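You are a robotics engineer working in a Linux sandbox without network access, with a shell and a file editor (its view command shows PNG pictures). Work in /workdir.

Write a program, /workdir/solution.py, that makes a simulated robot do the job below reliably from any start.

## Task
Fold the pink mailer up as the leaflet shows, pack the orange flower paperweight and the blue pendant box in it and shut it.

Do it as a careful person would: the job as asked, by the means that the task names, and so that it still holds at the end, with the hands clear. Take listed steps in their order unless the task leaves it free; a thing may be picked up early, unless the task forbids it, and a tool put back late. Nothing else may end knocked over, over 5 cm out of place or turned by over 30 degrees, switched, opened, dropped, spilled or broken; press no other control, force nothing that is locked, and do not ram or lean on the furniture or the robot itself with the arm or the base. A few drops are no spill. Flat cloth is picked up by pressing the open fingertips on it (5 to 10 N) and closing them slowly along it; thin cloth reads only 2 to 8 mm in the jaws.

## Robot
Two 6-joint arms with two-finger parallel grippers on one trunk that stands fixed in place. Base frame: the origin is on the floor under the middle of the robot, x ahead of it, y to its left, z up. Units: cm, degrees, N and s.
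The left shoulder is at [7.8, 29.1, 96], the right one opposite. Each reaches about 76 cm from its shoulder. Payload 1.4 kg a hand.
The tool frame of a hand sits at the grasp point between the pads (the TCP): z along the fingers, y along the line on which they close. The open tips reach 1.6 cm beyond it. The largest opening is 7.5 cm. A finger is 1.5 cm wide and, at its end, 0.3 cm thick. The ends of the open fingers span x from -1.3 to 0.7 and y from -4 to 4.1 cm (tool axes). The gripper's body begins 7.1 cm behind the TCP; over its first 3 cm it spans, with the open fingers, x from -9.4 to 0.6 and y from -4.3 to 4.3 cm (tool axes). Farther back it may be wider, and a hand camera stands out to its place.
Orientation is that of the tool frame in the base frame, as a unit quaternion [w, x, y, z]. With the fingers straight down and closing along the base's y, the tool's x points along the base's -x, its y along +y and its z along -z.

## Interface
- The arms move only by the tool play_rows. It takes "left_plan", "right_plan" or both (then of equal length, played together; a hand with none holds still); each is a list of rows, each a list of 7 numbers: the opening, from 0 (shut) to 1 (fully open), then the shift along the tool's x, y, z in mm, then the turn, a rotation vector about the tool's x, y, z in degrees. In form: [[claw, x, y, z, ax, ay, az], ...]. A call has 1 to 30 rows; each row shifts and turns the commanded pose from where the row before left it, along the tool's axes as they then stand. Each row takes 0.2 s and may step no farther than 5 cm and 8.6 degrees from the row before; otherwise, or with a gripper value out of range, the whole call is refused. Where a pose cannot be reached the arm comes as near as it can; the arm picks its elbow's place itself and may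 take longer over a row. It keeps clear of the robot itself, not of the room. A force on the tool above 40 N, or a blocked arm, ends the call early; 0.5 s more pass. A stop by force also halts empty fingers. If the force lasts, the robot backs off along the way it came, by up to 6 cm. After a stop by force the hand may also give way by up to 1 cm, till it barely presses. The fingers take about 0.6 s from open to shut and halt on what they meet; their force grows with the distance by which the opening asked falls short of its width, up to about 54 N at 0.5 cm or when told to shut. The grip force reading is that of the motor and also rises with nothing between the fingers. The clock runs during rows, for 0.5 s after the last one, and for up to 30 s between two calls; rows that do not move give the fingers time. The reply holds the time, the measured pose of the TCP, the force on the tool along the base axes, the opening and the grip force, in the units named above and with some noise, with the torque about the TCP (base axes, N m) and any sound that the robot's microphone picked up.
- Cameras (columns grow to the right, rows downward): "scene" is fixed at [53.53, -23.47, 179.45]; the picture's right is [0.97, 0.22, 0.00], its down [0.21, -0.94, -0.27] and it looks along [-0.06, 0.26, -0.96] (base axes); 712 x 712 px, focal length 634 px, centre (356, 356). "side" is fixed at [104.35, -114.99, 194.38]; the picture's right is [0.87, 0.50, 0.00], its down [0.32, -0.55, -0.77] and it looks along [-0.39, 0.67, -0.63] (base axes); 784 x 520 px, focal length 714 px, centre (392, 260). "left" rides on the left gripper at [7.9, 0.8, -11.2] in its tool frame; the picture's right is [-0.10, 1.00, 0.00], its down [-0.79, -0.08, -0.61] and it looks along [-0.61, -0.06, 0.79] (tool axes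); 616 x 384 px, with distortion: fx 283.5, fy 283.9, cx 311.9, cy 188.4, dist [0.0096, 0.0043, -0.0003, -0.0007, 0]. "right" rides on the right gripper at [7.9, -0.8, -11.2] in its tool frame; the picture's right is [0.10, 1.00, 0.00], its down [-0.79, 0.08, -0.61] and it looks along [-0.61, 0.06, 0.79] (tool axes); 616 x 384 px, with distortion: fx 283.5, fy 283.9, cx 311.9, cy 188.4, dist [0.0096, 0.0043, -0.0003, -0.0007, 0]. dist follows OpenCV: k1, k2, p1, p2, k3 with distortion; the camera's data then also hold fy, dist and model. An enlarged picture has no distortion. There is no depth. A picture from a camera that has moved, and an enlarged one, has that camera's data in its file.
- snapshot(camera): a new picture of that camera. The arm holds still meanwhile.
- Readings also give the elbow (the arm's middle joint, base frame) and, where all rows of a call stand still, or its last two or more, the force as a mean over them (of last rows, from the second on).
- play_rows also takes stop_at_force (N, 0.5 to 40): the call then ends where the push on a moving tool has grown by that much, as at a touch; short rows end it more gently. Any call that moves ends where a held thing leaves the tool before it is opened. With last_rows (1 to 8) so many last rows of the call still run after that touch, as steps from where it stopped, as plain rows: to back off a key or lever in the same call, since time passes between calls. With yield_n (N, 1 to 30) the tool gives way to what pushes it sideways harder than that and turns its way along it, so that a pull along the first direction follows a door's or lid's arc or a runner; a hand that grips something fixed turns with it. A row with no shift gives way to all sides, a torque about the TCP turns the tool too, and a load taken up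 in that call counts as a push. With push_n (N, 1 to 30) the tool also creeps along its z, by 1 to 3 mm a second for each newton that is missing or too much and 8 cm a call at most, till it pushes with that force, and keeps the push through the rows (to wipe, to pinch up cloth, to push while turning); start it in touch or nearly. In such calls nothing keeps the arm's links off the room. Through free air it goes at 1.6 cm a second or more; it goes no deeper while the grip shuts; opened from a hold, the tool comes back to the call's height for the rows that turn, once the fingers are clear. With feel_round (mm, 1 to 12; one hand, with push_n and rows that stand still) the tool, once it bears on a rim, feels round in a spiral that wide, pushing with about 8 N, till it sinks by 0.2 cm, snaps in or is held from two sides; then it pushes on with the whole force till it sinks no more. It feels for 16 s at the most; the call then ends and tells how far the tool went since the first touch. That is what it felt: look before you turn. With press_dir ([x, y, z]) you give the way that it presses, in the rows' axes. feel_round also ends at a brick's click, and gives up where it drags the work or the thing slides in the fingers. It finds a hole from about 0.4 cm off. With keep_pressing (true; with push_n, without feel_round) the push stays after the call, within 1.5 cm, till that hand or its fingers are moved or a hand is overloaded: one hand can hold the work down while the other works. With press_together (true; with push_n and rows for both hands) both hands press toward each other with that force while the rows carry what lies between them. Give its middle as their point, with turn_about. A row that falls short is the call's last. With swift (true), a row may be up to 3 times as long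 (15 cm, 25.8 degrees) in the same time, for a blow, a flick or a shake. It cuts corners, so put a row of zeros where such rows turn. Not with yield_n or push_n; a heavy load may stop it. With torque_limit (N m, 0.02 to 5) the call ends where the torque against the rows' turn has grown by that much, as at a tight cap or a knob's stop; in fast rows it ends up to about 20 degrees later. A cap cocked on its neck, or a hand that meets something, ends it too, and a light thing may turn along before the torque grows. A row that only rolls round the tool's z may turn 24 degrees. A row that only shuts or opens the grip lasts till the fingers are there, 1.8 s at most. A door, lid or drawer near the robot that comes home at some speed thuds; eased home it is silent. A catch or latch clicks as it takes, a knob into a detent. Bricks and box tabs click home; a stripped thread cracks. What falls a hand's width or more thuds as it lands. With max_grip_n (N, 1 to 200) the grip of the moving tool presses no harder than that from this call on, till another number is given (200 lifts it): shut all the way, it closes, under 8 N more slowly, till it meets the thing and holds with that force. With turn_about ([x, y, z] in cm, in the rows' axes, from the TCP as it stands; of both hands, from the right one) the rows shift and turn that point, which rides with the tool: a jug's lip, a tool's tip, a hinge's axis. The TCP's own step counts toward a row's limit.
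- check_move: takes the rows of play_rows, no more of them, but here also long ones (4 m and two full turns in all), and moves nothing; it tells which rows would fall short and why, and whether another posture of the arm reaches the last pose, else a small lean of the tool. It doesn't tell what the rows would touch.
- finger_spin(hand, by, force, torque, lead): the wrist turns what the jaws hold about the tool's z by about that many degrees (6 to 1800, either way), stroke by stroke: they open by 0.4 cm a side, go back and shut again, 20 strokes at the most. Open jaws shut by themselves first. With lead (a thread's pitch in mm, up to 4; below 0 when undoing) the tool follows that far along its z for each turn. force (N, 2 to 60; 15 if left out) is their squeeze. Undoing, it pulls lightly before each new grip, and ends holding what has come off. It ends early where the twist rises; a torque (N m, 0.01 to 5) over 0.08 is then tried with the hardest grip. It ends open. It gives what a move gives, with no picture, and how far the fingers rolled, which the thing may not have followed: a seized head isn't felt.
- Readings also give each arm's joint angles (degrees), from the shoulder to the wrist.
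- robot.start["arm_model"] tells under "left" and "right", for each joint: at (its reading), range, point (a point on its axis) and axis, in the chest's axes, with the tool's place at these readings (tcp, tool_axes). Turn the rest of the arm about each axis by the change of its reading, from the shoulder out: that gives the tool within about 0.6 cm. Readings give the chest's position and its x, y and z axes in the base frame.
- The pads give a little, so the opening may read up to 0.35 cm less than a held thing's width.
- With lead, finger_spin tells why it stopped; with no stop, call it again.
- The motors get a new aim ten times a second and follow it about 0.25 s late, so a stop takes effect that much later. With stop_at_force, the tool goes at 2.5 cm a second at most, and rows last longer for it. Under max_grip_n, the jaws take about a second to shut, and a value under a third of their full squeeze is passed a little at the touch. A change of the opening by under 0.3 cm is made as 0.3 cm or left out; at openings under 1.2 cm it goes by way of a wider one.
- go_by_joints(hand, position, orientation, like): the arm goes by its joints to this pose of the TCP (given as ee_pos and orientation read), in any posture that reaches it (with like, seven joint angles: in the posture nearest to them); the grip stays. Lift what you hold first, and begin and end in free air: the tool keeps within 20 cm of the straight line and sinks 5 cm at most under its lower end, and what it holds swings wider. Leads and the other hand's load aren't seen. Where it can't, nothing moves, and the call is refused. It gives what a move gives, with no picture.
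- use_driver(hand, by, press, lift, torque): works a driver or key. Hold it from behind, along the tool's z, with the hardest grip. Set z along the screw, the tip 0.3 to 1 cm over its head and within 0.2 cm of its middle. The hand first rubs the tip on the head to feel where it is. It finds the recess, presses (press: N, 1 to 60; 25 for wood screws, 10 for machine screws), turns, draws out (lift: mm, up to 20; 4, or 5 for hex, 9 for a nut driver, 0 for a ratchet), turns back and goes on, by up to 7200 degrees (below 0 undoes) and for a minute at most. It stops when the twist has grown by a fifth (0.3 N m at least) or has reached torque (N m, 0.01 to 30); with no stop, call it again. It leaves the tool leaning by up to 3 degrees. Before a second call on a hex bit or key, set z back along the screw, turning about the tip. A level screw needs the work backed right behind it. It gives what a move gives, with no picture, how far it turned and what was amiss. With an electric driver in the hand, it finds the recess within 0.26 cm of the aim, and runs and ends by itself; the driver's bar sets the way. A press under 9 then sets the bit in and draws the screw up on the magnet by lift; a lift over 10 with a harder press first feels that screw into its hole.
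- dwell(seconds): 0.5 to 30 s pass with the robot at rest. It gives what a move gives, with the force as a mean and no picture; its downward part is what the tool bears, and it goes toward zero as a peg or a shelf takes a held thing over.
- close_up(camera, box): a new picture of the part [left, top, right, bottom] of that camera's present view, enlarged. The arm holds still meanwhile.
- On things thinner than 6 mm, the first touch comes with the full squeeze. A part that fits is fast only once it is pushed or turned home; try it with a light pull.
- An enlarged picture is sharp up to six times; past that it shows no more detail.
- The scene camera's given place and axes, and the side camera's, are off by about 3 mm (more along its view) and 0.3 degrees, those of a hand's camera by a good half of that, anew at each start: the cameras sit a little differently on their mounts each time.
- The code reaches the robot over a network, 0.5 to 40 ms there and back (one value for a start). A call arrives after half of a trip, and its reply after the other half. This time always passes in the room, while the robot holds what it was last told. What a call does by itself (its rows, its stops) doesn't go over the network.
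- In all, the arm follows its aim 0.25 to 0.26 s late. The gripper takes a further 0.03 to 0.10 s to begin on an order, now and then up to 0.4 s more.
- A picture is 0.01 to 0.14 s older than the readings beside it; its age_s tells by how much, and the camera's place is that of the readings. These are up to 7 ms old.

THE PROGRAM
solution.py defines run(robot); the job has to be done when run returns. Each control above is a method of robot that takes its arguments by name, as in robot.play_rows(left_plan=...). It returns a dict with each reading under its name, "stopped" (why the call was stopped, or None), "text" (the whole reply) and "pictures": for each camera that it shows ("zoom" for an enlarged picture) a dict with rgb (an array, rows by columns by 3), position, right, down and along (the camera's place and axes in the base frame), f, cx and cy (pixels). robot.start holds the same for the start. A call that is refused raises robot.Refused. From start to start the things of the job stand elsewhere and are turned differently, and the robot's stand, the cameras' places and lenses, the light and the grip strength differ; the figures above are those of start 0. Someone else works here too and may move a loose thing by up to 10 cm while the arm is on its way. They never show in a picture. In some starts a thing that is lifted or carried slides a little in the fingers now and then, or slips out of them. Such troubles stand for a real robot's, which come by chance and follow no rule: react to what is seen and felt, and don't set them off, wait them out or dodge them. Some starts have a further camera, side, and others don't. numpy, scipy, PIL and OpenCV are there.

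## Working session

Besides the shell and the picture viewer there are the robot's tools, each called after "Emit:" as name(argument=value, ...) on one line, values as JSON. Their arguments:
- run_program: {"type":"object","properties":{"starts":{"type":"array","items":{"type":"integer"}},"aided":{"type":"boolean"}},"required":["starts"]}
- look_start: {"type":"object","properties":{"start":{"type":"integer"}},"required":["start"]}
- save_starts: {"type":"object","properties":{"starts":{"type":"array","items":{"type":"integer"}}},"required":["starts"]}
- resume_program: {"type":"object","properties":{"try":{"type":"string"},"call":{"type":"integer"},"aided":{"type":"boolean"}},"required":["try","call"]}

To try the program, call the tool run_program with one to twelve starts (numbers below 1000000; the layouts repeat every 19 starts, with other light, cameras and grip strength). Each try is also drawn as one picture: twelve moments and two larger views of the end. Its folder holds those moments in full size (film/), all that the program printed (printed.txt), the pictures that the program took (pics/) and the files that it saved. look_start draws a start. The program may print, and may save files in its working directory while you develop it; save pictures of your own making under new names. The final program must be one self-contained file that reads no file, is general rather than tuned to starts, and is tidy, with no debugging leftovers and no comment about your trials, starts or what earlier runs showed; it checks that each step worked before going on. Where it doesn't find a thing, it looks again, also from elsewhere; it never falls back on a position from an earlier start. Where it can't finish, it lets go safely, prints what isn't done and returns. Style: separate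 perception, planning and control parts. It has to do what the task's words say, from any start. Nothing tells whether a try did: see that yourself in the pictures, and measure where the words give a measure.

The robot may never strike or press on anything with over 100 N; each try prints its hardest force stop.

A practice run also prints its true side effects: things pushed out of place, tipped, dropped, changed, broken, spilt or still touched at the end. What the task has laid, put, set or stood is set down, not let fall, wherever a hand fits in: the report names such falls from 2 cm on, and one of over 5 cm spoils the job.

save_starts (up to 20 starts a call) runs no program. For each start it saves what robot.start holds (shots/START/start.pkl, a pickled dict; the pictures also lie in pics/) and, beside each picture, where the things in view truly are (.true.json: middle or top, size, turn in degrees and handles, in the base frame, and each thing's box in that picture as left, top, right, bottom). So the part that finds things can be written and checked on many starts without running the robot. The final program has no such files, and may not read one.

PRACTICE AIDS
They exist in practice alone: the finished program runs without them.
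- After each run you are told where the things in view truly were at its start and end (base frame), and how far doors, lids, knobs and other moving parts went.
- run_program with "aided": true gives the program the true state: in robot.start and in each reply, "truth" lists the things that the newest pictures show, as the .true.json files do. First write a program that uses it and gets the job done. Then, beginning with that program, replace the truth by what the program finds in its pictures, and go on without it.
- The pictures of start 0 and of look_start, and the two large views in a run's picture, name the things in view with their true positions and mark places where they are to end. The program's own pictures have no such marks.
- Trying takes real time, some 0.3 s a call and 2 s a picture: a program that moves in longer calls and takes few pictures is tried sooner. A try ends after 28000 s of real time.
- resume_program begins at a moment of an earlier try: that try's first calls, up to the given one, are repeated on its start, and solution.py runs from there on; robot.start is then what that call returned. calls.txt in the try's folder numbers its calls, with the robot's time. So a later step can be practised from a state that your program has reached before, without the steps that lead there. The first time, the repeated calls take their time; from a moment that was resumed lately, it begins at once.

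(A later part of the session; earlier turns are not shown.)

```bash
cd /workdir && cat src/e_order.py src/d_ctrl.py
```

```text
# ============================================================================ planning: what comes next, and where

FLAT_PLACE, TRAY_PLACE, LID_PLACE = (38, 12, -78), (43, 14, -82), (44, 12, -80)  # where the arms reach well
TIPPED = {LID: 34, TUCK: 84}
SPLAYED = {"left front ear": -40, "right front ear": -40}  # by the side flaps, when the front wall is folded far over
RAISED = 10  # the fold from which a fingertip fits under a panel's edge


class Step:
    """One thing to do to the mailer: its planner, the skill that carries the plan out, and the folds that it should leave."""

    def __init__(self, name, planner, skill, folds, place):
        self.name, self.planner, self.skill, self.folds, self.place = name, planner, skill, folds, place


def find_place(scene, planner, favourite, elsewhere):
    """A free place for the mailer, near a favourite one, at which a step is easy; else the least hard one."""
    places = favourite + np.array([(x, y, yaw) for x in range(-12, 7, 2) for y in range(-36, 13, 3) for yaw in range(-32, 33, 8)])
    room = scene.room_for(places)
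    rank = np.linalg.norm((places - favourite) * [1, 0.5, 0.35], axis=1) + beyond(-room, -4, 1.2) + np.where(room < 1, np.inf, 0)
    rank[stride(places, scene.mailer.place) < 5 * elsewhere] = np.inf
    tried = [(np.inf, scene.mailer.place)]
    while len(tried) < 24 and min(cost for cost, _ in tried) > EASY + len(tried) and np.isfinite(rank.min()):
        place = places[rank.argmin()]
        tried.append((planner(scene.having(scene.mailer.put(place))).cost, place))
        rank += 8 * np.exp(-(stride(places, place) / 4.5) ** 2)
        rank[(places == place).all(1)] = np.inf
    return min(tried, key=lambda option: option[0])[1]


def lift_step(panel, roll):
    return Step(f"raise the edge of the {panel}", lambda scene: plan_lift_edge(scene, panel, roll), "lift_edge", {panel: 16}, FLAT_PLACE)


def front_wall_step(folds, tries):
    name = "fold up the front wall"
    if folds[FRONT] < RAISED:
        return lift_step(FRONT, 42)
    if folds[FRONT] < 83:
        return Step(name, lambda scene: plan_front_wall(scene, 157 + 3 * min(tries[name], 2)), "sweep", {FRONT: 92, **SPLAYED}, FLAT_PLACE)
    return None


def back_wall_step(folds, tries):
    ear = "left back ear"
    if folds[BACK] > 34:
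        return None
    if folds[ear] < RAISED and folds[BACK] < 14:
        return lift_step(ear, 36)
    return Step("fold up the back wall", lambda scene: plan_back_wall(scene, ear), "turn_by_ear", {BACK: 42, ear: 27}, FLAT_PLACE)


def ear_step(folds, tries):
    for side in SIDE:
        if sum(folds[panel] for panel in side_flap(side)) < RAISED:
            return lift_step(side + " inner wall", 40)
    for ear in ("left front ear", "right front ear", "left back ear", "right back ear"):
        if folds[ear] < 76:
            name = "fold in the " + ear
            return Step(name, lambda scene: plan_ear(scene, ear, 152 + 4 * min(tries[name], 2)), "sweep", {ear: 89}, TRAY_PLACE)
    return None


def side_step(folds, tries, locked):
    for side in ("right", "left"):
        name, (outer, top, inner) = f"roll in the {side} side", side_flap(side)
        if folds[outer] + folds[top] + folds[inner] < RAISED:
            return lift_step(inner, 40)
        if folds[outer] < 75 or side not in locked and (tries[name] < 2 or folds[top] + folds[inner] < 160):
            return Step(name, lambda scene: plan_side(scene, side), "fold_side", {BACK: 90, **dict(zip(side_flap(side), ROLLED))}, TRAY_PLACE)
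    return None


def wing_step(folds, tries):
    for wing in ("left lid wing", "right lid wing"):
        if folds[wing] < 45:
            return Step("bend the " + wing, lambda scene: plan_turn_wing(scene, wing, 108), "turn_flap", {wing: 62}, LID_PLACE)
        if folds[wing] < 80:
            return Step("fold in the " + wing, lambda scene: plan_squeeze_wing(scene, wing), "squeeze_flap", {wing: 90}, LID_PLACE)
    return None


def plan_tuck_flap_before_shutting(scene):
    """The mailer is hard to move once its lid is tipped, so its place has to do for shutting too."""
    plan = plan_squeeze_tuck_flap(scene)
    plan.cost = max(plan.cost, plan_shut(scene.having(scene.mailer.folded(TIPPED))).cost)
    return plan


def lid_step(folds, tries):
    if folds[LID] > 83:
        return None
    if folds[LID] < 20 and folds[TUCK] < 35:
        return Step("bend the tuck flap", lambda scene: plan_turn_tuck_flap(scene, 90), "turn_flap", {TUCK: 49}, LID_PLACE)
    if folds[LID] < 20:
        return Step("fold in the tuck flap", plan_tuck_flap_before_shutting, "squeeze_flap", TIPPED, LID_PLACE)
    return Step("shut the lid", plan_shut, "shut_lid", {LID: 91, TUCK: 88}, LID_PLACE)


# ============================================================================ control


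class Arm:
    """Turns aims into rows, making up for the joints' offsets, friction and give."""

    def __init__(self, hand, reading):
        self.hand, self.misreading = hand, Misreading(hand)
        self.rub = np.zeros(6)  # where each joint is in its dead band, from -1 to 1
        self.read(reading)
        self.restart(self.gap)

    def read(self, reading):
        R = Rotation.from_quat(np.roll(reading[self.hand + "_orientation"], -1)).as_matrix()
        self.read_pose = reading[self.hand + "_ee_pos"] + R @ TIP, R
        self.read_joints = inverse(self.hand, *self.read_pose)[0]
        self.gap = reading[self.hand + "_finger_gap"]
        self.grip = reading[self.hand + "_gripper_force"]
        self.force = np.array(reading[self.hand + "_ft_force"])

    def restart(self, gap):
        """The command has become the measured pose."""
        self.command, self.adrift = self.read_pose, False
        self.aim = Pose(*self.pose, gap)

    def learn(self, misreading):
        aim = self.misreading.reading(self.aim.tip, self.aim.R)
        self.misreading, self.aim = misreading, Pose(*misreading.true_pose(aim), self.aim.gap)

    @property
    def joints(self):
        return self.read_joints - JOINT_PLAY * self.rub

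    @property
    def pose(self):
        return self.misreading.true_pose(self.joints)

    @property
    def tip(self):
        return self.pose[0]

    @property
    def aim_joints(self):
        return inverse(self.hand, self.aim.tip, self.aim.R)[0]

    @property
    def at_rest(self):
        return np.abs(self.aim_joints - REST).max() < 1

    def balls(self):
        return arm_balls(self.hand, self.aim_joints, self.aim.gap)

    def rows_to_joints(self, q, gap):
        tip, R = forward(self.hand, q)
        rows = []
        while True:
            now, axes = self.command
            shift = axes.T @ ((tip - R @ TIP) - (now - axes @ TIP))
            twist = rot_log(axes.T @ R)
            share = 1 / max(np.linalg.norm(shift) / 4.95, np.linalg.norm(twist) / 8.5, 1)
            turned = axes @ rot_exp(twist * share)
            self.command = now - axes @ TIP + axes @ shift * share + turned @ TIP, turned
            rows.append([float(x) for x in (np.clip(gap / FULL_GAP, 0, 1), *shift * share * 10, *twist * share)])
            if share == 1:
                return rows

    def take_back(self, rows):
        """Rows that were made ready haven't been played."""
        tip, R = self.command
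        centre = tip - R @ TIP
        for row in rows[::-1]:
            R = R @ rot_exp(row[4:]).T
            centre = centre - R @ row[1:4] / 10
        self.command, self.aim = (centre + R @ TIP, R), Pose(*self.pose, self.aim.gap)

    def deflection(self, pose):
        """The joints' readings at a pose, and by how much its load bends the joints."""
        q = self.misreading.reading(pose.tip, pose.R)
        return q, give(self.hand, q, pose.load)

    def compliance(self):
        """The fingertips' give, in cm for a newton."""
        J = np.degrees(jacobian(self.hand, self.aim_joints)[:3])
        return J @ (J / JOINT_STIFFNESS).T / 100

    def rows_to(self, pose):
        (q, bend), (q_before, bend_before) = self.deflection(pose), self.deflection(self.aim)
        self.rub = np.clip(self.rub + (q - q_before + 0.3 * (bend - bend_before)) / 0.12, -1, 1)
        self.aim = pose
        return self.rows_to_joints(q + (JOINT_FRICTION + JOINT_PLAY) * self.rub + bend, pose.gap)

    def rows_along(self, poses, step=3.0, swing=6.0):
        rows = []
        for pose in poses:
            a = self.aim
            twist = rot_log(a.R.T @ pose.R)
            count = max(np.linalg.norm(pose.tip - a.tip) / step, np.linalg.norm(twist) / swing, np.linalg.norm((pose.load - a.load)[:3]) / 4, 1)
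            for t in np.linspace(0, 1, int(np.ceil(count - 1e-6)) + 1)[1:]:
                rows += self.rows_to(a.toward(pose, t))
        return rows

    def rows_through(self, postures, gap):
        rows = []
        for q in postures:
            start = self.aim_joints
            tips, R = forward(self.hand, np.linspace(start, q, 9))
            travel = np.linalg.norm(np.diff(tips, axis=0), axis=1).max() / 4.2
            swing = np.linalg.norm(rot_log(transpose(R[:-1]) @ R[1:]), axis=1).max() / 7.6
            for between in np.linspace(start, q, int(8 * max(travel, swing)) + 2)[1:]:
                rows += self.rows_to(Pose(*forward(self.hand, between), gap))
        return rows

    def rows_to_trim(self):
        """A nudge that takes each joint the last bit through its friction."""
        error = self.misreading.reading(self.aim.tip, self.aim.R) - self.joints
        command, way = inverse(self.hand, *self.command)[0], np.sign(error)
        held = np.maximum((command - self.read_joints) * way, 0.7 * JOINT_FRICTION)
        off = np.abs(error) > [0.08, 0.1, 0.1, 0.2, 0.2, 0.5]
        self.rub = np.where(off, way, self.rub)
        return self.rows_to_joints(np.where(off, self.read_joints + error + way * held, command), self.aim.gap)


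class Body:
    """Both arms, and the calls that move them."""

    def __init__(self, robot):
        self.robot, self.heard = robot, ""
        self.arms = {hand: Arm(hand, robot.start) for hand in SIDE}

    def note(self, reading):
        self.heard += "".join(line for line in reading["text"].splitlines() if line.startswith("heard"))
        for arm in self.arms.values():
            if arm.hand + "_ee_pos" in reading:
                arm.read(reading)
        return reading

    def play(self, plans, **options):
        """Plays rows; tells whether they ran to their end, or were stopped because something left the jaws."""
        count = max(map(len, plans.values()))
        plans = {hand: rows + [[rows[-1][0], 0, 0, 0, 0, 0, 0]] * (count - len(rows)) for hand, rows in plans.items()}
        for first in range(0, count, 30):
            try:
                reply = self.note(self.robot.play_rows(**{hand + "_plan": rows[first:first + 30] for hand, rows in plans.items()}, **options))
            except self.robot.Refused as refusal:
                for hand, rows in plans.items():
                    self.arms[hand].take_back(rows[first:])
                raise Stuck(str(refusal))
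            if reply["stopped"]:
                for arm in self.arms.values():
                    arm.restart(arm.aim.gap)
                if "left the tool" in reply["text"]:
                    return False
                raise Stuck("an arm was stopped by what it met")
            if short := dict(re.findall(r"(left|right) hand out of reach\D*(\d+)", reply["text"])):
                for hand, rows in plans.items():
                    self.arms[hand].take_back(rows[first + min(map(int, short.values())) - (hand in short):])
                    self.arms[hand].adrift |= hand in short
                raise Stuck("an arm fell short")
        return True

    def send_afresh(self, hand):
        """Sends an arm in free air to its aim outright, when it isn't known just where rows have left its command."""
        arm = self.arms[hand]
        tip, R = forward(hand, arm.misreading.reading(arm.aim.tip, arm.aim.R))
        self.note(self.robot.go_by_joints(hand=hand, position=list(tip - R @ TIP), orientation=list(np.roll(Rotation.from_matrix(R).as_quat(), 1))))
        arm.command, arm.adrift = (tip, R), False

    def move(self, hand, poses, step=3.0, swing=6.0, **options):
        return self.play({hand: self.arms[hand].rows_along(poses, step, swing)}, **options)

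    def trim(self, hand, tolerance=0.12, tries=2):
        arm = self.arms[hand]
        for _ in range(tries):
            if np.linalg.norm(arm.tip - arm.aim.tip) > tolerance:
                self.play({hand: arm.rows_to_trim()})

    def move_both(self, routes, step):
        """Leads both hands through their poses, in step with each other."""
        plans = {hand: [] for hand in routes}
        for poses in zip(*routes.values()):
            legs = {hand: (self.arms[hand].aim, pose) for hand, pose in zip(routes, poses)}
            count = max(max(np.linalg.norm(b.tip - a.tip) / step, np.linalg.norm(rot_log(a.R.T @ b.R)) / 5, np.linalg.norm(b.load - a.load) / 3) for a, b in legs.values())
            for share in np.linspace(0, 1, int(count) + 2)[1:]:
                for hand, (a, b) in legs.items():
                    plans[hand] += self.arms[hand].rows_to(a.toward(b, share))
        return self.play(plans)

    def travel(self, scene, hand, pose, cargo=None):
        """Takes a hand through free air to a pose; the jaws change their opening where there is most room for that."""
        arm = self.arms[hand]
        goal = inverse(hand, pose.tip, pose.R)[0]
        gap = arm.aim.gap if np.abs(goal - REST).max() < 1 else pose.gap
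        width = arm.gap if cargo is not None else gap if arm.at_rest else max(gap, arm.gap)
        way = plan_transit(scene, hand, arm.aim_joints, goal, width, self.arms[OTHER[hand]].balls(), cargo)
        rows = arm.rows_through(way, gap)
        if not self.play({hand: rows + (arm.rows_to(pose) if gap != pose.gap else [])}):
            raise Stuck(f"something left the {hand} hand on its way")

    def wait(self, seconds):
        self.note(self.robot.dwell(seconds=seconds))
```

```bash
cd /workdir && cat src/f_skills.py
```

```text
# ============================================================================ control: skills

EMPTY = -9  # what shut jaws read with nothing between them


class Hands(Body):
    """Carries out plans."""

    def __init__(self, robot):
        super().__init__(robot)
        self.eyes = Eyes(robot, self.arms)
        self.helper, self.held, self.pinching, self.way_back, self.wary = None, None, False, 0.0, True
        self.locked = set()  # the sides whose tabs have clicked home

    def approach(self, scene, hand, pose):
        """Brings a hand near the mailer, and makes sure that this hasn't been moved meanwhile."""
        self.travel(scene, hand, pose)
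        if self.wary and not self.helper and not self.eyes.in_place(scene.mailer):
            raise Moved("the mailer isn't where it was")

    def rest(self, scene):
        """Takes both arms out of the way, the upper one first."""
        for hand in sorted(SIDE, key=lambda hand: -self.arms[hand].tip[2]) * 3:
            arm = self.arms[hand]
            try:
                if not arm.at_rest:
                    self.travel(scene, hand, Pose(*forward(hand, REST), FULL_GAP))
                if arm.adrift:
                    self.send_afresh(hand)
            except (Stuck, self.robot.Refused):
                with suppress(Stuck):
                    self.move(hand, [arm.aim.but(3 * Z - 3 * arm.aim.R[:, 2], load=NO_LOAD)], step=1.5)

    def release(self):
        """Frees both hands from whatever they hold or press on, the helping one last."""
        for hand in sorted(SIDE, key=lambda hand: hand == self.helper):
            arm = self.arms[hand]
            if not arm.at_rest:
                with suppress(Stuck):
                    self.let_go(hand, min(max(arm.gap + 1.5, 3), FULL_GAP))
        self.helper = None

    def pinch(self, hand, pose, force, thickness=CARD):
        """Shuts the jaws on card, and makes sure that they have it."""
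        self.move(hand, [pose.but(gap=0)] * 4, max_grip_n=force)
        if not EMPTY < self.arms[hand].gap < thickness + 0.5:
            raise Stuck(f"the {hand} hand missed the card")

    def take_hold(self, scene, plan):
        hand, hold, poses = OTHER[plan.hand], plan.hold, plan.hold_poses
        self.approach(scene, hand, poses[0])
        self.move(hand, poses[1:2], step=1.2)
        gap = 0 if hold.pinch else poses[1].gap
        if hold.pinch:
            self.pinch(hand, poses[1], hold.pinch, hold.thickness)
        turning = [pose.but(gap=0) for pose in poses[2:5] if pose.load.any()]
        self.move(hand, [poses[1].but(gap=gap, load=-hold.press * Z), *turning], step=0.6, swing=3)
        self.helper, self.held, self.pinching = hand, self.arms[hand].aim, bool(hold.pinch)
        self.way_back = max(np.linalg.norm(poses[1].tip - poses[0].tip), 4.5)

    def let_go(self, hand, gap=3.0, back=4.5):
        """Unloads a hand, opens it if it grips, and draws it back."""
        arm = self.arms[hand]
        pose = arm.aim.but(load=NO_LOAD)
        if hand == self.helper:
            self.helper, back = None, self.way_back
        if arm.gap > EMPTY and arm.grip > 3 and pose.gap < arm.gap + 0.2:
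            self.move(hand, [pose] + [pose.but(gap=gap)] * 3, max_grip_n=200)
            pose = pose.but(gap=gap)
        self.move(hand, [pose, pose.but(-back * pose.R[:, 2])], step=1.5)

    def work(self, hand, poses, step=1.0, swing=4.0, share=1.0, **options):
        """Moves the working hand while the helping one takes up its sideways push."""
        if not self.helper:
            return self.move(hand, poses, step, swing, **options)
        arm, helper, held = self.arms[hand], self.arms[self.helper], self.held
        for attempt in (poses, poses[-1:]):
            rows, helper_rows = [], []
            for pose in attempt:
                part = arm.rows_along([pose], step, swing)
                push = -share * pose.load[:3] * [1, 1, 0]
                twist = np.cross(pose.tip - held.tip, push) * self.pinching
                loads = np.linspace(helper.aim.load, np.r_[push[:2], held.load[2], twist], len(part) + 1)[1:]
                rows += part
                helper_rows += [row for load in loads for row in helper.rows_to(held.but(load=load))]
            if self.play({hand: rows, self.helper: helper_rows}, **options):
                return True
        return False

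    def steer(self, hand, poses, most, tolerance=0.3, tries=2, step=1.0):
        """Leads the fingertips through poses, pushing harder, up to a limit, where they lag behind."""
        arm, extra = self.arms[hand], np.zeros(3)
        for pose in poses:
            for _ in range(tries + 2 * (pose is poses[-1])):
                load = pose.load[:3] + extra
                load *= min(1, most / max(np.linalg.norm(load), 1e-6))
                self.work(hand, [pose.but(load=load)], step)
                lag = pose.tip - arm.tip
                extra = load - pose.load[:3] + 0.7 * np.linalg.solve(arm.compliance() + 0.08 * np.eye(3), lag)
                if np.linalg.norm(lag) < tolerance:
                    break

    def push_along(self, hand, poses, ways, force, lead=5):
        """Pushes the fingertips along a path, aiming just ahead of them, and harder where they stall."""
        arm, path = self.arms[hand], finely([pose.but(load=way) for pose, way in zip(poses, ways)], 0.25)
        tips, last = np.array([pose.tip for pose in path]), len(path) - 1
        at, push, aside, stalls = 0, force, np.zeros(3), 0
        while at < last - 1 and stalls < 6:
            aim = min(at + lead, last)
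            way = unit(path[at].load[:3])
            self.work(hand, [path[aim].but(load=push * way + aside)], step=1.3, swing=6)
            now = at + np.linalg.norm(tips[at:aim + 8] - arm.tip, axis=1).argmin()
            off, tangent = tips[now] - arm.tip, unit(tips[min(now + 2, last)] - tips[max(now - 2, 0)])
            aside = 0.8 * aside + 0.6 * np.linalg.solve(arm.compliance() + 0.08 * np.eye(3), off - tangent * (off @ tangent))
            push = np.clip(push + 2.2 * (0.8 - min((now - at) / (aim - at), 1.3)), 0, 2 * force + 7)
            stalls = 0 if now > at + 1 else stalls + 1
            at = now
        return at >= last - 3

    def lift_edge(self, scene, plan, grip=20):
        hand, low = plan.hand, plan.poses[1]
        down = -STRADDLE_PRESS * Z

        def rolled(angle, share=1.0):
            T = turn(plan.along, angle)
            tip = plan.foot + T @ (low.tip - plan.foot)
            return Pose(tip, T @ low.R, 0, np.r_[down, share * np.cross(plan.foot - tip, down)])

        self.approach(scene, hand, plan.poses[0])
        self.move(hand, [low.but(0.4 * Z), low.but(0.4 * Z)], step=1)
        self.trim(hand)
        self.move(hand, [low.but(load=-4 * Z), low.but(load=down)], step=1)
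        self.move(hand, [low.but(gap=0, load=down)] * 3, max_grip_n=grip)
        self.move(hand, [rolled(0, share) for share in (0.3, 0.6, 0.8, 1)] + [rolled(angle) for angle in np.arange(2.5, plan.roll + 2.6, 2.5)])
        self.wait(3)
        last = self.arms[hand].aim.but(gap=FULL_GAP)
        self.move(hand, [last] * 3, max_grip_n=200)
        self.move(hand, [last.but(load=NO_LOAD), plan.poses[-1].but(gap=FULL_GAP)], step=1.5)

    def sweep(self, scene, plan):
        """Folds a panel well past its place and holds it there, so that it springs back to its place."""
        hand, entry = plan.hand, len(plan.poses) - len(plan.angles)
        self.take_hold(scene, plan)
        self.travel(scene, hand, plan.poses[0])
        self.move(hand, plan.poses[1:entry], step=0.9)
        self.trim(hand, 0.25, 1)
        self.push_along(hand, plan.poses[entry - 1:], plan.ways[:1] + plan.ways, plan.force)
        self.wait(10)
        clear = np.abs(plan.angles - (SPRING_BACK * plan.angles[-1] - 22)).argmin()
        back = plan.poses[entry + clear:-1][::-1]
        self.work(hand, [*back, back[-1].but(-0.5 * plan.ways[clear] - 5 * back[-1].R[:, 2])], step=1.5)
        self.let_go(self.helper)

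    def turn_pinched(self, hand, poses, grip, swing):
        """Pinches card at the first pose, turns it through the others, holds it there, and lets go of it on the way back."""
        self.pinch(hand, poses[0], grip)
        turning = [pose.but(gap=0) for pose in poses[1:]]
        self.work(hand, turning, step=0.6, swing=swing)
        self.wait(10)
        self.work(hand, turning[-2:-4:-1], step=0.6, swing=swing)
        self.let_go(hand, poses[0].gap)

    def turn_by_ear(self, scene, plan):
        self.take_hold(scene, plan)
        for mailer, poses in plan.strokes:
            self.travel(scene.having(mailer), plan.hand, poses[0])
            self.move(plan.hand, poses[1:3], step=0.9)
            self.turn_pinched(plan.hand, poses[2:], 28, 3)
        self.let_go(self.helper)

    def turn_flap(self, scene, plan):
        self.take_hold(scene, plan)
        self.travel(scene, plan.hand, plan.poses[0])
        self.move(plan.hand, plan.poses[1:2], step=1.2)
        self.turn_pinched(plan.hand, plan.poses[1:], 35, 4)
        self.let_go(self.helper)

    def squeeze_flap(self, scene, plan):
        hand, poses = plan.hand, plan.poses
        if plan.hold:
            self.take_hold(scene, plan)
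        self.approach(scene, hand, poses[0])
        self.trim(hand)
        self.work(hand, poses[1:plan.shut], step=0.5)
        self.work(hand, [poses[plan.shut]] * 3 + poses[plan.shut:plan.held + 1], step=0.6, swing=3, max_grip_n=25)
        self.wait(10)
        self.work(hand, [pose for pose in poses[plan.held + 1:] for _ in range(2)], max_grip_n=200)
        if plan.hold:
            self.let_go(self.helper)

    def shut_lid(self, scene, plan):
        hand, poses = plan.hand, plan.poses
        self.approach(scene, hand, poses[0])
        self.trim(hand)
        self.heard = ""
        for pose in poses[1:-1]:
            self.move(hand, [pose], step=0.4, swing=3)
        for force in (10, 18):
            self.move(hand, [poses[-2].but(load=-force * Z)] * 2)
        self.wait(10)
        self.move(hand, [poses[-2].but(load=NO_LOAD), poses[-1]])

    def crease_top(self, scene, plan):
        hand, poses = plan.hand, plan.creasing
        inward = -scene.mailer.way(outward(hand), 0)
        self.travel(scene, hand, poses[0])
        self.move(hand, poses[1:3], step=1)
        self.steer(hand, poses[3:-1], 5)
        presses = [poses[-2].but(load=side * inward - down * Z) for down, side in ((6, 3), (12, 6), (18, 9), (24, 10), (28, 8))]
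        self.work(hand, [pose for press in presses for pose in (press, press)] + [poses[-1].but(load=3 * inward - 26 * Z)], share=0.7)
        self.wait(10)
        last = poses[-1]
        self.work(hand, [last, last.but(2 * Z), last.but(3 * Z - 4 * last.R[:, 2])])

    def roll_in(self, scene, plan):
        """Rolls a creased side flap in and rocks the jaws on it; tells whether its tab clicked home."""
        hand, arm = plan.hand, self.arms[plan.hand]
        self.travel(scene, hand, plan.rolling[0])
        self.trim(hand)
        self.steer(hand, plan.rolling[1:], 6, step=0.6)
        self.heard = ""
        level, tilted = plan.rocking
        for grip in (12, 15, 19):
            self.work(hand, [tilted.but(gap=arm.gap + 0.6)] * 2, swing=3, max_grip_n=200)
            self.work(hand, [tilted] * 3, max_grip_n=grip)
            for _ in range(2):  # one stroke lifts the tab over the base, the other sinks it into its slot
                self.work(hand, [level.but((arm.tip - level.tip) * Z + 0.2 * Z, load=level.load + np.r_[3 * Z, 0, 0, 0])] * 2, swing=2)
                self.work(hand, [tilted.but(load=tilted.load - np.r_[1.5 * Z, 0, 0, 0])] * 2, swing=2)
                if "click" in self.heard:
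                    break
            if "click" in self.heard:
                break
        self.work(hand, [level.but(load=NO_LOAD)], swing=2)
        self.let_go(hand)
        return "click" in self.heard

    def fold_side(self, scene, plan):
        self.take_hold(scene, plan)
        standing = scene.mailer.folded({BACK: PROPPED + 2})
        if plan.creasing:
            self.crease_top(scene.having(standing), plan)
            standing = standing.folded(dict(zip(side_flap(plan.hand), CREASED)))
        if self.roll_in(scene.having(standing), plan):
            self.locked.add(plan.hand)
        self.let_go(self.helper)

    def shift(self, scene, plan):
        hand, poses = plan.hand, plan.poses
        self.approach(scene, hand, poses[0])
        self.move(hand, poses[1:2], step=1.5)
        self.pinch(hand, poses[1], 20)
        self.move(hand, [pose.but(gap=0) for pose in poses[2:]], step=1.5, swing=4)
        self.let_go(hand)

    def pull_out(self, scene, plan):
        hand, (above, *sliding) = plan.hand, plan.poses
        pull = np.r_[TABLE_FRICTION * 2 * DRAG_PRESS * unit(sliding[-1].tip - sliding[0].tip), 0, 0, 0]
        self.take_hold(scene, plan)
        self.travel(scene, hand, above)
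        self.move(hand, [sliding[0].but(load=NO_LOAD), sliding[0]] + [pose.but(load=pose.load + pull) for pose in sliding + sliding[-1:]], step=0.5)
        self.let_go(hand)
        self.let_go(self.helper)

    def drag(self, scene, plan, press=DRAG_PRESS):
        routes = {"left": plan.poses, "right": plan.hold_poses}
        self.travel(scene, "left", routes["left"][0])
        self.approach(scene, "right", routes["right"][0])

        def pressed(poses):
            sliding = [b.but(load=press * (TABLE_FRICTION * unit(b.tip - a.tip) - Z)) for a, b in zip(poses[1:], poses[2:])]
            return [poses[1], poses[1].but(load=-press * Z), *sliding, sliding[-1], poses[-1], poses[-1].but(3 * Z)]

        self.move_both({hand: pressed(poses) for hand, poses in routes.items()}, step=0.8)

    def carry(self, scene, plan, level):
        """Takes an item and sets it down; level gives the height of what it stands on."""
        hand, item, arm = plan.hand, plan.item, self.arms[plan.hand]
        above, take, over, put = plan.poses
        self.travel(scene, hand, above)
        seen = find_item(self.eyes.view(hand), item.name, level) or find_item(self.eyes.view("scene"), item.name, level)
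        if self.wary and (seen is None or np.linalg.norm(seen.foot - item.foot) > 1.5 or item.name == BOX and abs(wrap(seen.yaw - item.yaw, 180)) > 12):
            raise Moved(f"the {item.name} isn't where it was")
        if seen is not None and np.linalg.norm(seen.foot - item.foot) < 1.5:
            take = take.but(take.R[:, 1] * ((seen.foot - item.foot) @ take.R[:, 1]))
        self.move(hand, [take.but(2.5 * Z)] * 2, step=1.5)
        self.trim(hand)
        self.move(hand, [take] * 2, step=0.8)
        self.trim(hand, 0.2, 1)
        holds = lambda: abs(arm.gap - plan.width) < 0.9
        if arm.tip[2] < take.tip[2] + 0.7:
            self.move(hand, [take.but(gap=0)] * 6, max_grip_n=14)
        if not holds() or arm.aim.gap:
            self.move(hand, [take] * 3 + [above], step=1.5, max_grip_n=200)
            raise Stuck(f"the jaws missed the {item.name}")
        if self.move(hand, [above.but(gap=0)], step=1.5) and holds():
            self.travel(plan.others, hand, over.but(gap=0), plan.cargo)
            self.trim(hand, 0.2, 1)
        if not holds():
            raise Stuck(f"the {item.name} slipped out")
        self.set_down(hand, put)

    def set_down(self, hand, pose):
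        arm = self.arms[hand]
        self.move(hand, [pose.but(gap=0), pose.but(gap=0, load=-2 * Z)], step=0.8)
        free = pose.but(gap=min(arm.gap + 1.1, FULL_GAP))
        self.move(hand, [free] * 3, max_grip_n=200)
        self.move(hand, [free.but((TABLE + CARRYING + 0.5 - pose.tip[2]) * Z)], step=1.2)
```

```bash
cd /workdir && cat src/g_job.py src/dev2.py src/dev4.py
```

```text
# ============================================================================ the job


class Job:
    """Looks, chooses the next step, has it done, and looks again."""

    def __init__(self, robot):
        self.hands = Hands(robot)
        self.eyes, self.scene = self.hands.eyes, None
        self.board, self.items, self.packed = None, {}, False

    @property
    def mailer(self):
        return self.scene.mailer

    def stages(self):
        return [
            ("find the things", self.get_ready),
            ("free the blank", self.free_blank),
            ("fold up the front wall", lambda: self.work_through(front_wall_step)),
            ("fold up the back wall", lambda: self.work_through(back_wall_step)),
            ("fold in the ears", lambda: self.work_through(ear_step)),
            ("roll in the sides", lambda: self.work_through(lambda folds, tries: side_step(folds, tries, self.hands.locked))),
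            ("pack the paperweight and the pendant box", self.pack),
            ("fold in the lid's wings", lambda: self.work_through(wing_step)),
            ("tuck the lid in", lambda: self.work_through(lid_step)),
        ]

    # ---------------------------------------------------------------- looking

    def level(self, point):
        """The height of what would carry an item at a place."""
        on_board = self.board and self.board.block().distance(np.r_[point[:2], TABLE]) < 0.3
        return TABLE + (BOARD_HEIGHT if on_board else CARD if self.in_tray(point) else 0)

    def in_tray(self, point):
        return (np.abs((point - self.mailer.origin) @ self.mailer.axes)[:2] < [WALL_U, HALF_DEPTH]).all()

    def note_item(self, item):
        if item and (not self.scene.table or self.scene.table.distance(item.foot) < 0):
            self.items[item.name] = item
            self.scene.things[item.name] = item.block()
            return item
        return None

    def note_loose_things(self, view):
        """Takes in whatever a view from above shows of the leaflet, the board and the items."""
        if leaflet := find_leaflet(view, self.mailer):
            self.scene.things["leaflet"] = leaflet
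        self.board = find_board(view, self.board)
        if self.board:
            self.scene.things["board"] = self.board.block()
        for name in SEATS:
            self.note_item(find_item(view, name, self.level))

    def note_furniture(self, view):
        leaflet = find_leaflet(view, self.mailer)
        if leaflet:
            corner, axes = find_table(view, leaflet, self.mailer.origin)
            self.scene.things.update(leaflet=leaflet, wall=Block((-TABLE_WIDTH - 30, -10, 0), (-TABLE_WIDTH, 80, 120), corner, axes))
            self.scene.table = Block((-TABLE_WIDTH, 0, -99), (0, 60, 99), corner, axes)

    def views_from_above(self):
        """Views of the whole table, with the arms at rest and then swung either way."""
        for swing in (0, -35, 30):
            for hand in SIDE:
                self.hands.travel(self.scene, hand, Pose(*forward(hand, REST + [swing, 0, 0, 0, 0, 0]), FULL_GAP))
            yield self.eyes.view("scene")

    def views_of(self, point):
        """Ever more views of a place, and then of the whole table."""
        yield self.eyes.view("scene", point, 16)
        for hand in SIDE:
            plan = plan_viewpoint(self.scene, hand, point, 30)
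            if plan.cost < FAIR:
                self.hands.travel(self.scene, hand, plan.poses[0])
                view = self.eyes.view(hand)
                self.hands.rest(self.scene)
                yield view
        yield from self.views_from_above()

    def locate(self, name, near):
        """Looks for an item till it is seen."""
        for view in self.views_of(near):
            if self.note_item(find_item(view, name, self.level)):
                self.hands.rest(self.scene)
                return self.items[name]
        raise Stuck(f"the {name} isn't to be seen")

    def survey(self):
        """Finds everything from above."""
        for view in self.views_from_above():
            self.scene.mailer = fit_place(view, search_mailer(view, self.mailer, range(-180, 180, 4)))
            self.note_furniture(view)
            self.note_loose_things(view)
            if self.scene.table and self.board and len(self.items) == len(SEATS) and agreement(view, self.mailer, 0.5)[0] > 0.4:
                return
        if not self.scene.table:
            raise Stuck("the table and the leaflet aren't to be seen")

    def calibrate(self):
        """Looks at the flat blank with each hand's camera in several postures, and learns where the hands truly are."""
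        for _ in range(3):
            self.hands.rest(self.scene)
            self.scene.mailer = self.find_mailer(self.eyes.view_of(self.mailer))[0]
            shots = [("scene", self.eyes.as_given("scene", self.mailer.at(0, 6), 27))]
            for hand in SIDE:
                for pose in plan_tour(self.scene, hand):
                    self.hands.travel(self.scene, hand, pose)
                    self.hands.wait(0.5)
                    shots.append((hand, self.eyes.as_given(hand)))
                self.hands.rest(self.scene)
            if self.eyes.in_place(self.mailer) and np.median(self.eyes.calibrate(self.mailer, shots)) > 0.6:
                self.scene.misreadings = {hand: arm.misreading for hand, arm in self.hands.arms.items()}
                return
        raise Stuck("the hands' cameras don't agree on where the mailer lies")

    def get_ready(self):
        self.scene = Scene(Mailer((40, 0), -90), {})
        self.survey()
        self.calibrate()
        self.look()

    def find_mailer(self, view):
        """The mailer's place as a view from above shows it, and that view; a new one if it has been moved out of it."""
        mailer = fit_place(view, self.mailer)
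        if agreement(view, mailer)[0] > 0.6:
            return mailer, view
        whole = self.eyes.view("scene")
        found = fit_place(whole, search_mailer(whole, self.mailer, range(-100, 101, 4)))
        again = self.eyes.view_of(found)
        return max((mailer, view), (fit_place(again, found), again), key=lambda pair: agreement(pair[1], pair[0])[0])

    def look(self, doubtful=()):
        """Takes the arms out of the way and sees how the mailer lies and is folded, and where the items are."""
        self.hands.rest(self.scene)
        mailer, above = self.find_mailer(self.eyes.view_of(self.mailer))
        self.scene.mailer = fit_mailer(above, [self.eyes.view_of(mailer, hand) for hand in SIDE], mailer, doubtful)
        if not self.packed:
            self.note_loose_things(self.eyes.view("scene"))

    # ---------------------------------------------------------------- folding

    def free_blank(self):
        """Slides the blank from under the leaflet's stand, if that rests on it."""
        for _ in range(4):
            if self.scene.things["leaflet"].distance(rim_points(self.mailer, slice(None))[0] + 0.5 * Z).min() > 0.3:
                return
            self.attempt(Step("pull the blank from under the leaflet", plan_pull_out, "pull_out", {}, None))

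    def move_mailer(self, goal):
        """Takes the mailer toward a place, leg by leg, as long as that gets it nearer."""
        setbacks = 0
        while (left := stride(self.mailer.place, goal)) > 2 and setbacks < 3:
            plan = plan_move(self.scene, goal)
            if plan.cost > RISKY:
                return
            (self.hands.drag if plan.hold_poses else self.hands.shift)(self.scene, plan)
            self.scene.mailer = self.mailer.put(plan.end)
            self.look()
            setbacks += stride(self.mailer.place, goal) > left - 1

    def make_room(self, planner, favourite, elsewhere=False):
        """A plan for a step, for which the mailer is first moved if it has to be, or if the step keeps failing where it is."""
        plan = planner(self.scene)
        for again in (False, True):
            if favourite is not None and (plan.cost > (FAIR if again else EASY) or elsewhere and not again):
                self.move_mailer(find_place(self.scene, planner, favourite, elsewhere and not again))
                plan = planner(self.scene)
        if plan.cost > RISKY:
            raise Stuck("the arms can't get at it")
        return plan

    def attempt(self, step, elsewhere=False):
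        try:
            plan = self.make_room(step.planner, step.place, elsewhere)
            getattr(self.hands, step.skill)(self.scene, plan)
            self.scene.mailer = self.mailer.folded(step.folds)
        except Stuck as trouble:
            print(f"Trying to {step.name}: {trouble}")
            self.hands.release()
        self.look(step.folds)

    def work_through(self, next_step):
        """Takes steps, each chosen by the folds as they are seen, till none is left."""
        tries = Counter()
        while step := next_step(self.mailer.folds, tries):
            if tries[step.name] == 6:
                raise Stuck(f"failed to {step.name}")
            self.hands.wary = tries[step.name] < 3
            self.attempt(step, tries[step.name] in (2, 4))
            tries[step.name] += 1

    # ---------------------------------------------------------------- packing

    def is_packed(self, item):
        return all(self.in_tray(corner) for corner in item.corners())

    def next_carry(self, loose):
        """The plan that brings an item into the tray, or first to a place from which that is easier."""
        def planner(scene):
            plan = cheapest(plan_packing(scene, item) for item in loose)
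            return plan if plan.cost < EASY else cheapest([plan, plan_parking(scene, plan.item)])

        return self.make_room(planner, TRAY_PLACE)

    def pack(self):
        """Carries the items into the tray till both are seen lying in it."""
        places = {name: self.items[name].foot if name in self.items else self.mailer.origin for name in SEATS}
        for attempt in range(12):
            items = [self.locate(name, place) for name, place in places.items()]
            places = {item.name: item.foot for item in items}
            loose = [item for item in items if not self.is_packed(item)]
            if not loose:
                self.packed = True
                for name in SEATS:
                    del self.scene.things[name]
                return
            self.hands.wary = attempt < 8
            try:
                plan = self.next_carry(loose)
                self.hands.carry(self.scene, plan, self.level)
                places[plan.item.name] = plan.foot
                del self.scene.things[plan.item.name]
            except Stuck as trouble:
                print(f"Trying to pack: {trouble}")
                self.hands.release()
            self.look()
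        raise Stuck("failed to pack " + " and ".join(item.name for item in loose))


def run(robot):
    job = Job(robot)
    stages = job.stages()
    for done, (_, stage) in enumerate(stages):
        try:
            stage()
        except Stuck as trouble:
            job.hands.release()
            job.hands.rest(job.scene)
            print(f"Stopped: {trouble}. Not done: " + "; ".join(name for name, _ in stages[done:]) + ".")
            return
    print("The mailer is folded, packed and shut.")

import base64, zlib, pickle, sys, io
np.set_printoptions(precision=2,suppress=True,linewidth=200)
class Counted:
    def __init__(s,robot,n=0,T=None): s.robot=robot; s.n=n; s.start=robot.start; s.Refused=robot.Refused; s.T=T or {}; s.take(robot.start); s.t=0; s.kw={}
    def take(s,r):
        for t in r.get('truth',[]): s.T[t['name'].replace('pink mailer ','')]=t
        s.t=r.get('time_s',0)
    def __getattr__(s,name):
        def call(**kw):
            s.n+=1; s.kw={k:(len(v) if k.endswith('plan') else v) for k,v in kw.items()}; r=getattr(s.robot,name)(**kw); s.take(r)
            if name in('play_rows','dwell','go_by_joints'):
                ex=[l[:200] for l in r['text'].split('\n') if not l.startswith(('left_','right_','chest','time_s','left joints','right joints','stops so far'))]
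                if ex: print('TEXT',s.n,ex)
            return r
        return call
class Pk(pickle.Pickler):
    def persistent_id(s,o): return 'robot' if isinstance(o,Counted) else None
    def reducer_override(s,o):
        if isinstance(o,np.ndarray) and o.size>30000: return np.zeros,(o.shape,o.dtype)
        if type(o).__name__ in globals() and type(o) is globals()[type(o).__name__] and hasattr(o,'__dict__') and type(o).__module__==Pk.__module__: return getattr,(Ref(type(o).__name__),'obj'),o.__dict__
        return NotImplemented
class Ref:
    def __init__(s,n): s.n=n
def _dump(o):
    class P(Pk):
        def persistent_id(s,o): return 'robot' if isinstance(o,Counted) else ('new',o.n) if isinstance(o,Ref) else None
    f=io.BytesIO(); P(f).dump(o); return f.getvalue()
def _load(data,robot):
    class H: pass
    class U(pickle.Unpickler):
        def persistent_load(s,k):
            if k=='robot': return robot
            h=H(); h.obj=object.__new__(globals()[k[1]]); return h
    return U(io.BytesIO(data)).load()
def mark(job,name):
    r=job.body.robot; job.body.reading=None
    open(f'mark_{name}.pkl','wb').write(zlib.compress(pickle.dumps((r.n,r.T,_dump(job))))); print('MARK',name,'call',r.n,'t',r.t)
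def restore(robot):
    n,T,d=pickle.loads(zlib.decompress(base64.b64decode(STATE))); return _load(d,Counted(robot,n,T))
def true_mailer(r):
    m=r.T['pink mailer']; return Mailer(m['centre'],m['yaw'],{k:t['now'] for k,t in r.T.items() if 'now' in t})
SHORT=lambda k:''.join(w[0].upper() for w in k.split())
def short(f): return ' '.join(f'{SHORT(k)}={v:.0f}' for k,v in f.items() if abs(v)>.9)

import time as _time
def mark(job,name):
    r=job.hands.robot
    open(f'mark_{r.n}.pkl','wb').write(zlib.compress(pickle.dumps((r.n,r.T,_dump(job))))); print('MARK',r.n,name,'stage',job.at,'t',r.t,'real %.0f'%(_time.time()-T0))
T0=_time.time()
class Enough(Exception): pass
class DevJob(Job):
    def look(s,doubtful=()):
        t0=_time.process_time(); s.guess=(s.mailer,list(doubtful)); Job.look(s,doubtful); m=s.mailer; T=s.hands.robot.T
        print('LOOK',m.place,short(m.folds),'cpu %.1f'%(_time.process_time()-t0))
        if 'pink mailer' in T:
            t=true_mailer(s.hands.robot); print('TRUE',t.place,short(t.folds),'| err',m.place-t.place,short({k:m.folds[k]-v for k,v in t.folds.items() if abs(m.folds[k]-v)>3}))
        mark(s,'')
        s.looks=getattr(s,'looks',0)+1
        if s.looks>=LOOKS: raise Enough
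    def get_ready(s):
        Job.get_ready(s)
        if TOUCH: touch_test(s)
    def make_room(s,planner,fav,e=False):
        p=Job.make_room(s,planner,fav,e); print('  plan',p.hand,round(p.cost)); return p
    def move_mailer(s,goal): print('  move to',goal); Job.move_mailer(s,goal)
    def attempt(s,step,e=False): print('STEP',step.name,'call',s.hands.robot.n); Job.attempt(s,step,e)
def spy(cls,name,show):
    f=getattr(cls,name) if not isinstance(cls,dict) else cls[name]
    def g(*a,**k):
        t=_time.process_time(); r=f(*a,**k); print('  ',name,show(a,r),'cpu %.1f'%(_time.process_time()-t)); return r
    cls.__setitem__(name,g) if isinstance(cls,dict) else setattr(cls,name,g)
spy(Eyes,'calibrate',lambda a,r:np.round(np.median(r),2))
spy(globals(),'plan_move',lambda a,r:(r.end,r.hand,round(r.cost,1),[(p[1].tip-a[0].mailer.origin)@a[0].mailer.axes for p in(r.poses,r.hold_poses) if p]))
#lambda a,r:(a[1][-1],round(r.cost,1),[(p[1].tip-a[0].mailer.origin)@a[0].mailer.axes for p in(r.poses,r.hold_poses) if p]))
#lambda a,r:(a[1][-1],r.hand,round(r.cost,1)))
spy(globals(),'find_place',lambda a,r:r)
def _inp(self,mailer):
    view=self.view_of(mailer); seen=fit_place(view,mailer); print('   in_place',seen.place-mailer.place,'%.2f %d'%agreement(view,seen)); self.view_of=lambda m:view
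    r=_inp0(self,mailer); del self.view_of; return r
_inp0=Eyes.in_place; Eyes.in_place=_inp
QUIET=True; TRACE=(); TOUCH=False
_note=Body.note
def _logged(s,reading):
    _note(s,reading); r=s.robot; n,kw=r.n,r.kw
    if not hasattr(r,'T'): return reading
    f=sys._getframe(1); chain=[]; m=None
    while f:
        chain.append(f.f_code.co_name)
        if isinstance(f.f_locals.get('self'),Job) and f.f_locals['self'].scene: m=f.f_locals['self'].mailer
        f=f.f_back
    chain=[c for c in chain[::-1] if hasattr(Hands,c) and c not in('play','move')]
    true=None
    if set(chain)&set(TRACE) and 'travel' not in chain:
        s.eyes.as_given(TRACE_CAM,m.at(0,4,3),20 if TRACE_CAM=='scene' else 0) if TRACE_CAM in s.eyes.lenses else r.close_up(camera='side',box=side_box(r,m))
        if 'pink mailer' in r.T: t=true_mailer(r); true=(t.place,t.folds,r.T['pink mailer'].get('tilt'))
    rec=dict(n=n,t=r.t,kw=kw,chain=chain,place=m and m.place,true=true,text=[l[:160] for l in reading['text'].split('\n') if not l.startswith(('left_','right_','chest','time_s','left joints','right joints','stops so far'))],
        arms={h:dict(tip=a.tip,R=a.pose[1],aim=a.aim.tip,aimR=a.aim.R,load=a.aim.load,agap=a.aim.gap,gap=a.gap,grip=a.grip,force=a.force,q=a.read_joints) for h,a in s.arms.items()})
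    with open('log.pkl','ab') as out: pickle.dump(rec,out)
    return reading
Body.note=_logged
TRACE_CAM='scene'
def side_box(r,m):
    p=SIDE_CAM; d=m.at(0,3,3)-p['position']; z=d@p['along']; u=np.array([p['cx']+p['f']*(d@p['right'])/z,p['cy']+p['f']*(d@p['down'])/z]); k=20*p['f']/z
    return [int(x) for x in (*(u-k),*(u+k))]
LOOKS,UNTIL,FROM=999,99,None
def prepare(job): pass
def run(robot):
    global SIDE_CAM; SIDE_CAM=robot.start.get('pictures',{}).get('side')
    if STATE: job=restore(robot); job.looks=0
    else: job=DevJob(Counted(robot)); job.at=0
    if FROM is not None: job.at=FROM
    if SIDE_CAM is None: SIDE_CAM=getattr(job,'side_cam',None)
    if SIDE_CAM: job.side_cam={k:v for k,v in SIDE_CAM.items() if k!='rgb'}
    try:
        prepare(job)
        for k,(name,stage) in enumerate(job.stages()):
            if job.at<=k<=UNTIL: job.at=k; print('STAGE',name); stage()
    except Stuck as e: print('STUCK',e); job.hands.release()
    except Enough: pass
    if not STATE and QUIET: print('\n'*40)
def touch_test(job):
    H=job.hands; m=job.mailer
    for hand in SIDE:
        for lean in (0,35):
            p=m.at(0,8,CARD); lk=lambda R:((angle_between(-R[...,2],Z)-lean)/6)**2
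            plan=plan_alone(job.scene,hand,[Station(on_face(p,Z,2.5),lk,touching=tuple(PANELS)),Station(on_face(p,Z),lk,touching=tuple(PANELS),steady=50)])
            if plan.cost>FAIR: continue
            H.travel(job.scene,hand,plan.poses[0]); a=H.arms[hand]; low=plan.poses[1]; H.move(hand,[low.but(.5*Z)]*2,step=.8); H.trim(hand); z=[]
            for f in (3,6): H.move(hand,[low.but(load=-f*Z)]*3,step=.4); z.append(a.tip[2]-low.tip[2])
            print('TOUCH',hand,angle_between(-low.R[:,2],Z).round(),np.array(z),(a.tip-low.tip)[:2]); H.move(hand,[low,plan.poses[0]])
        H.rest(job.scene)
```

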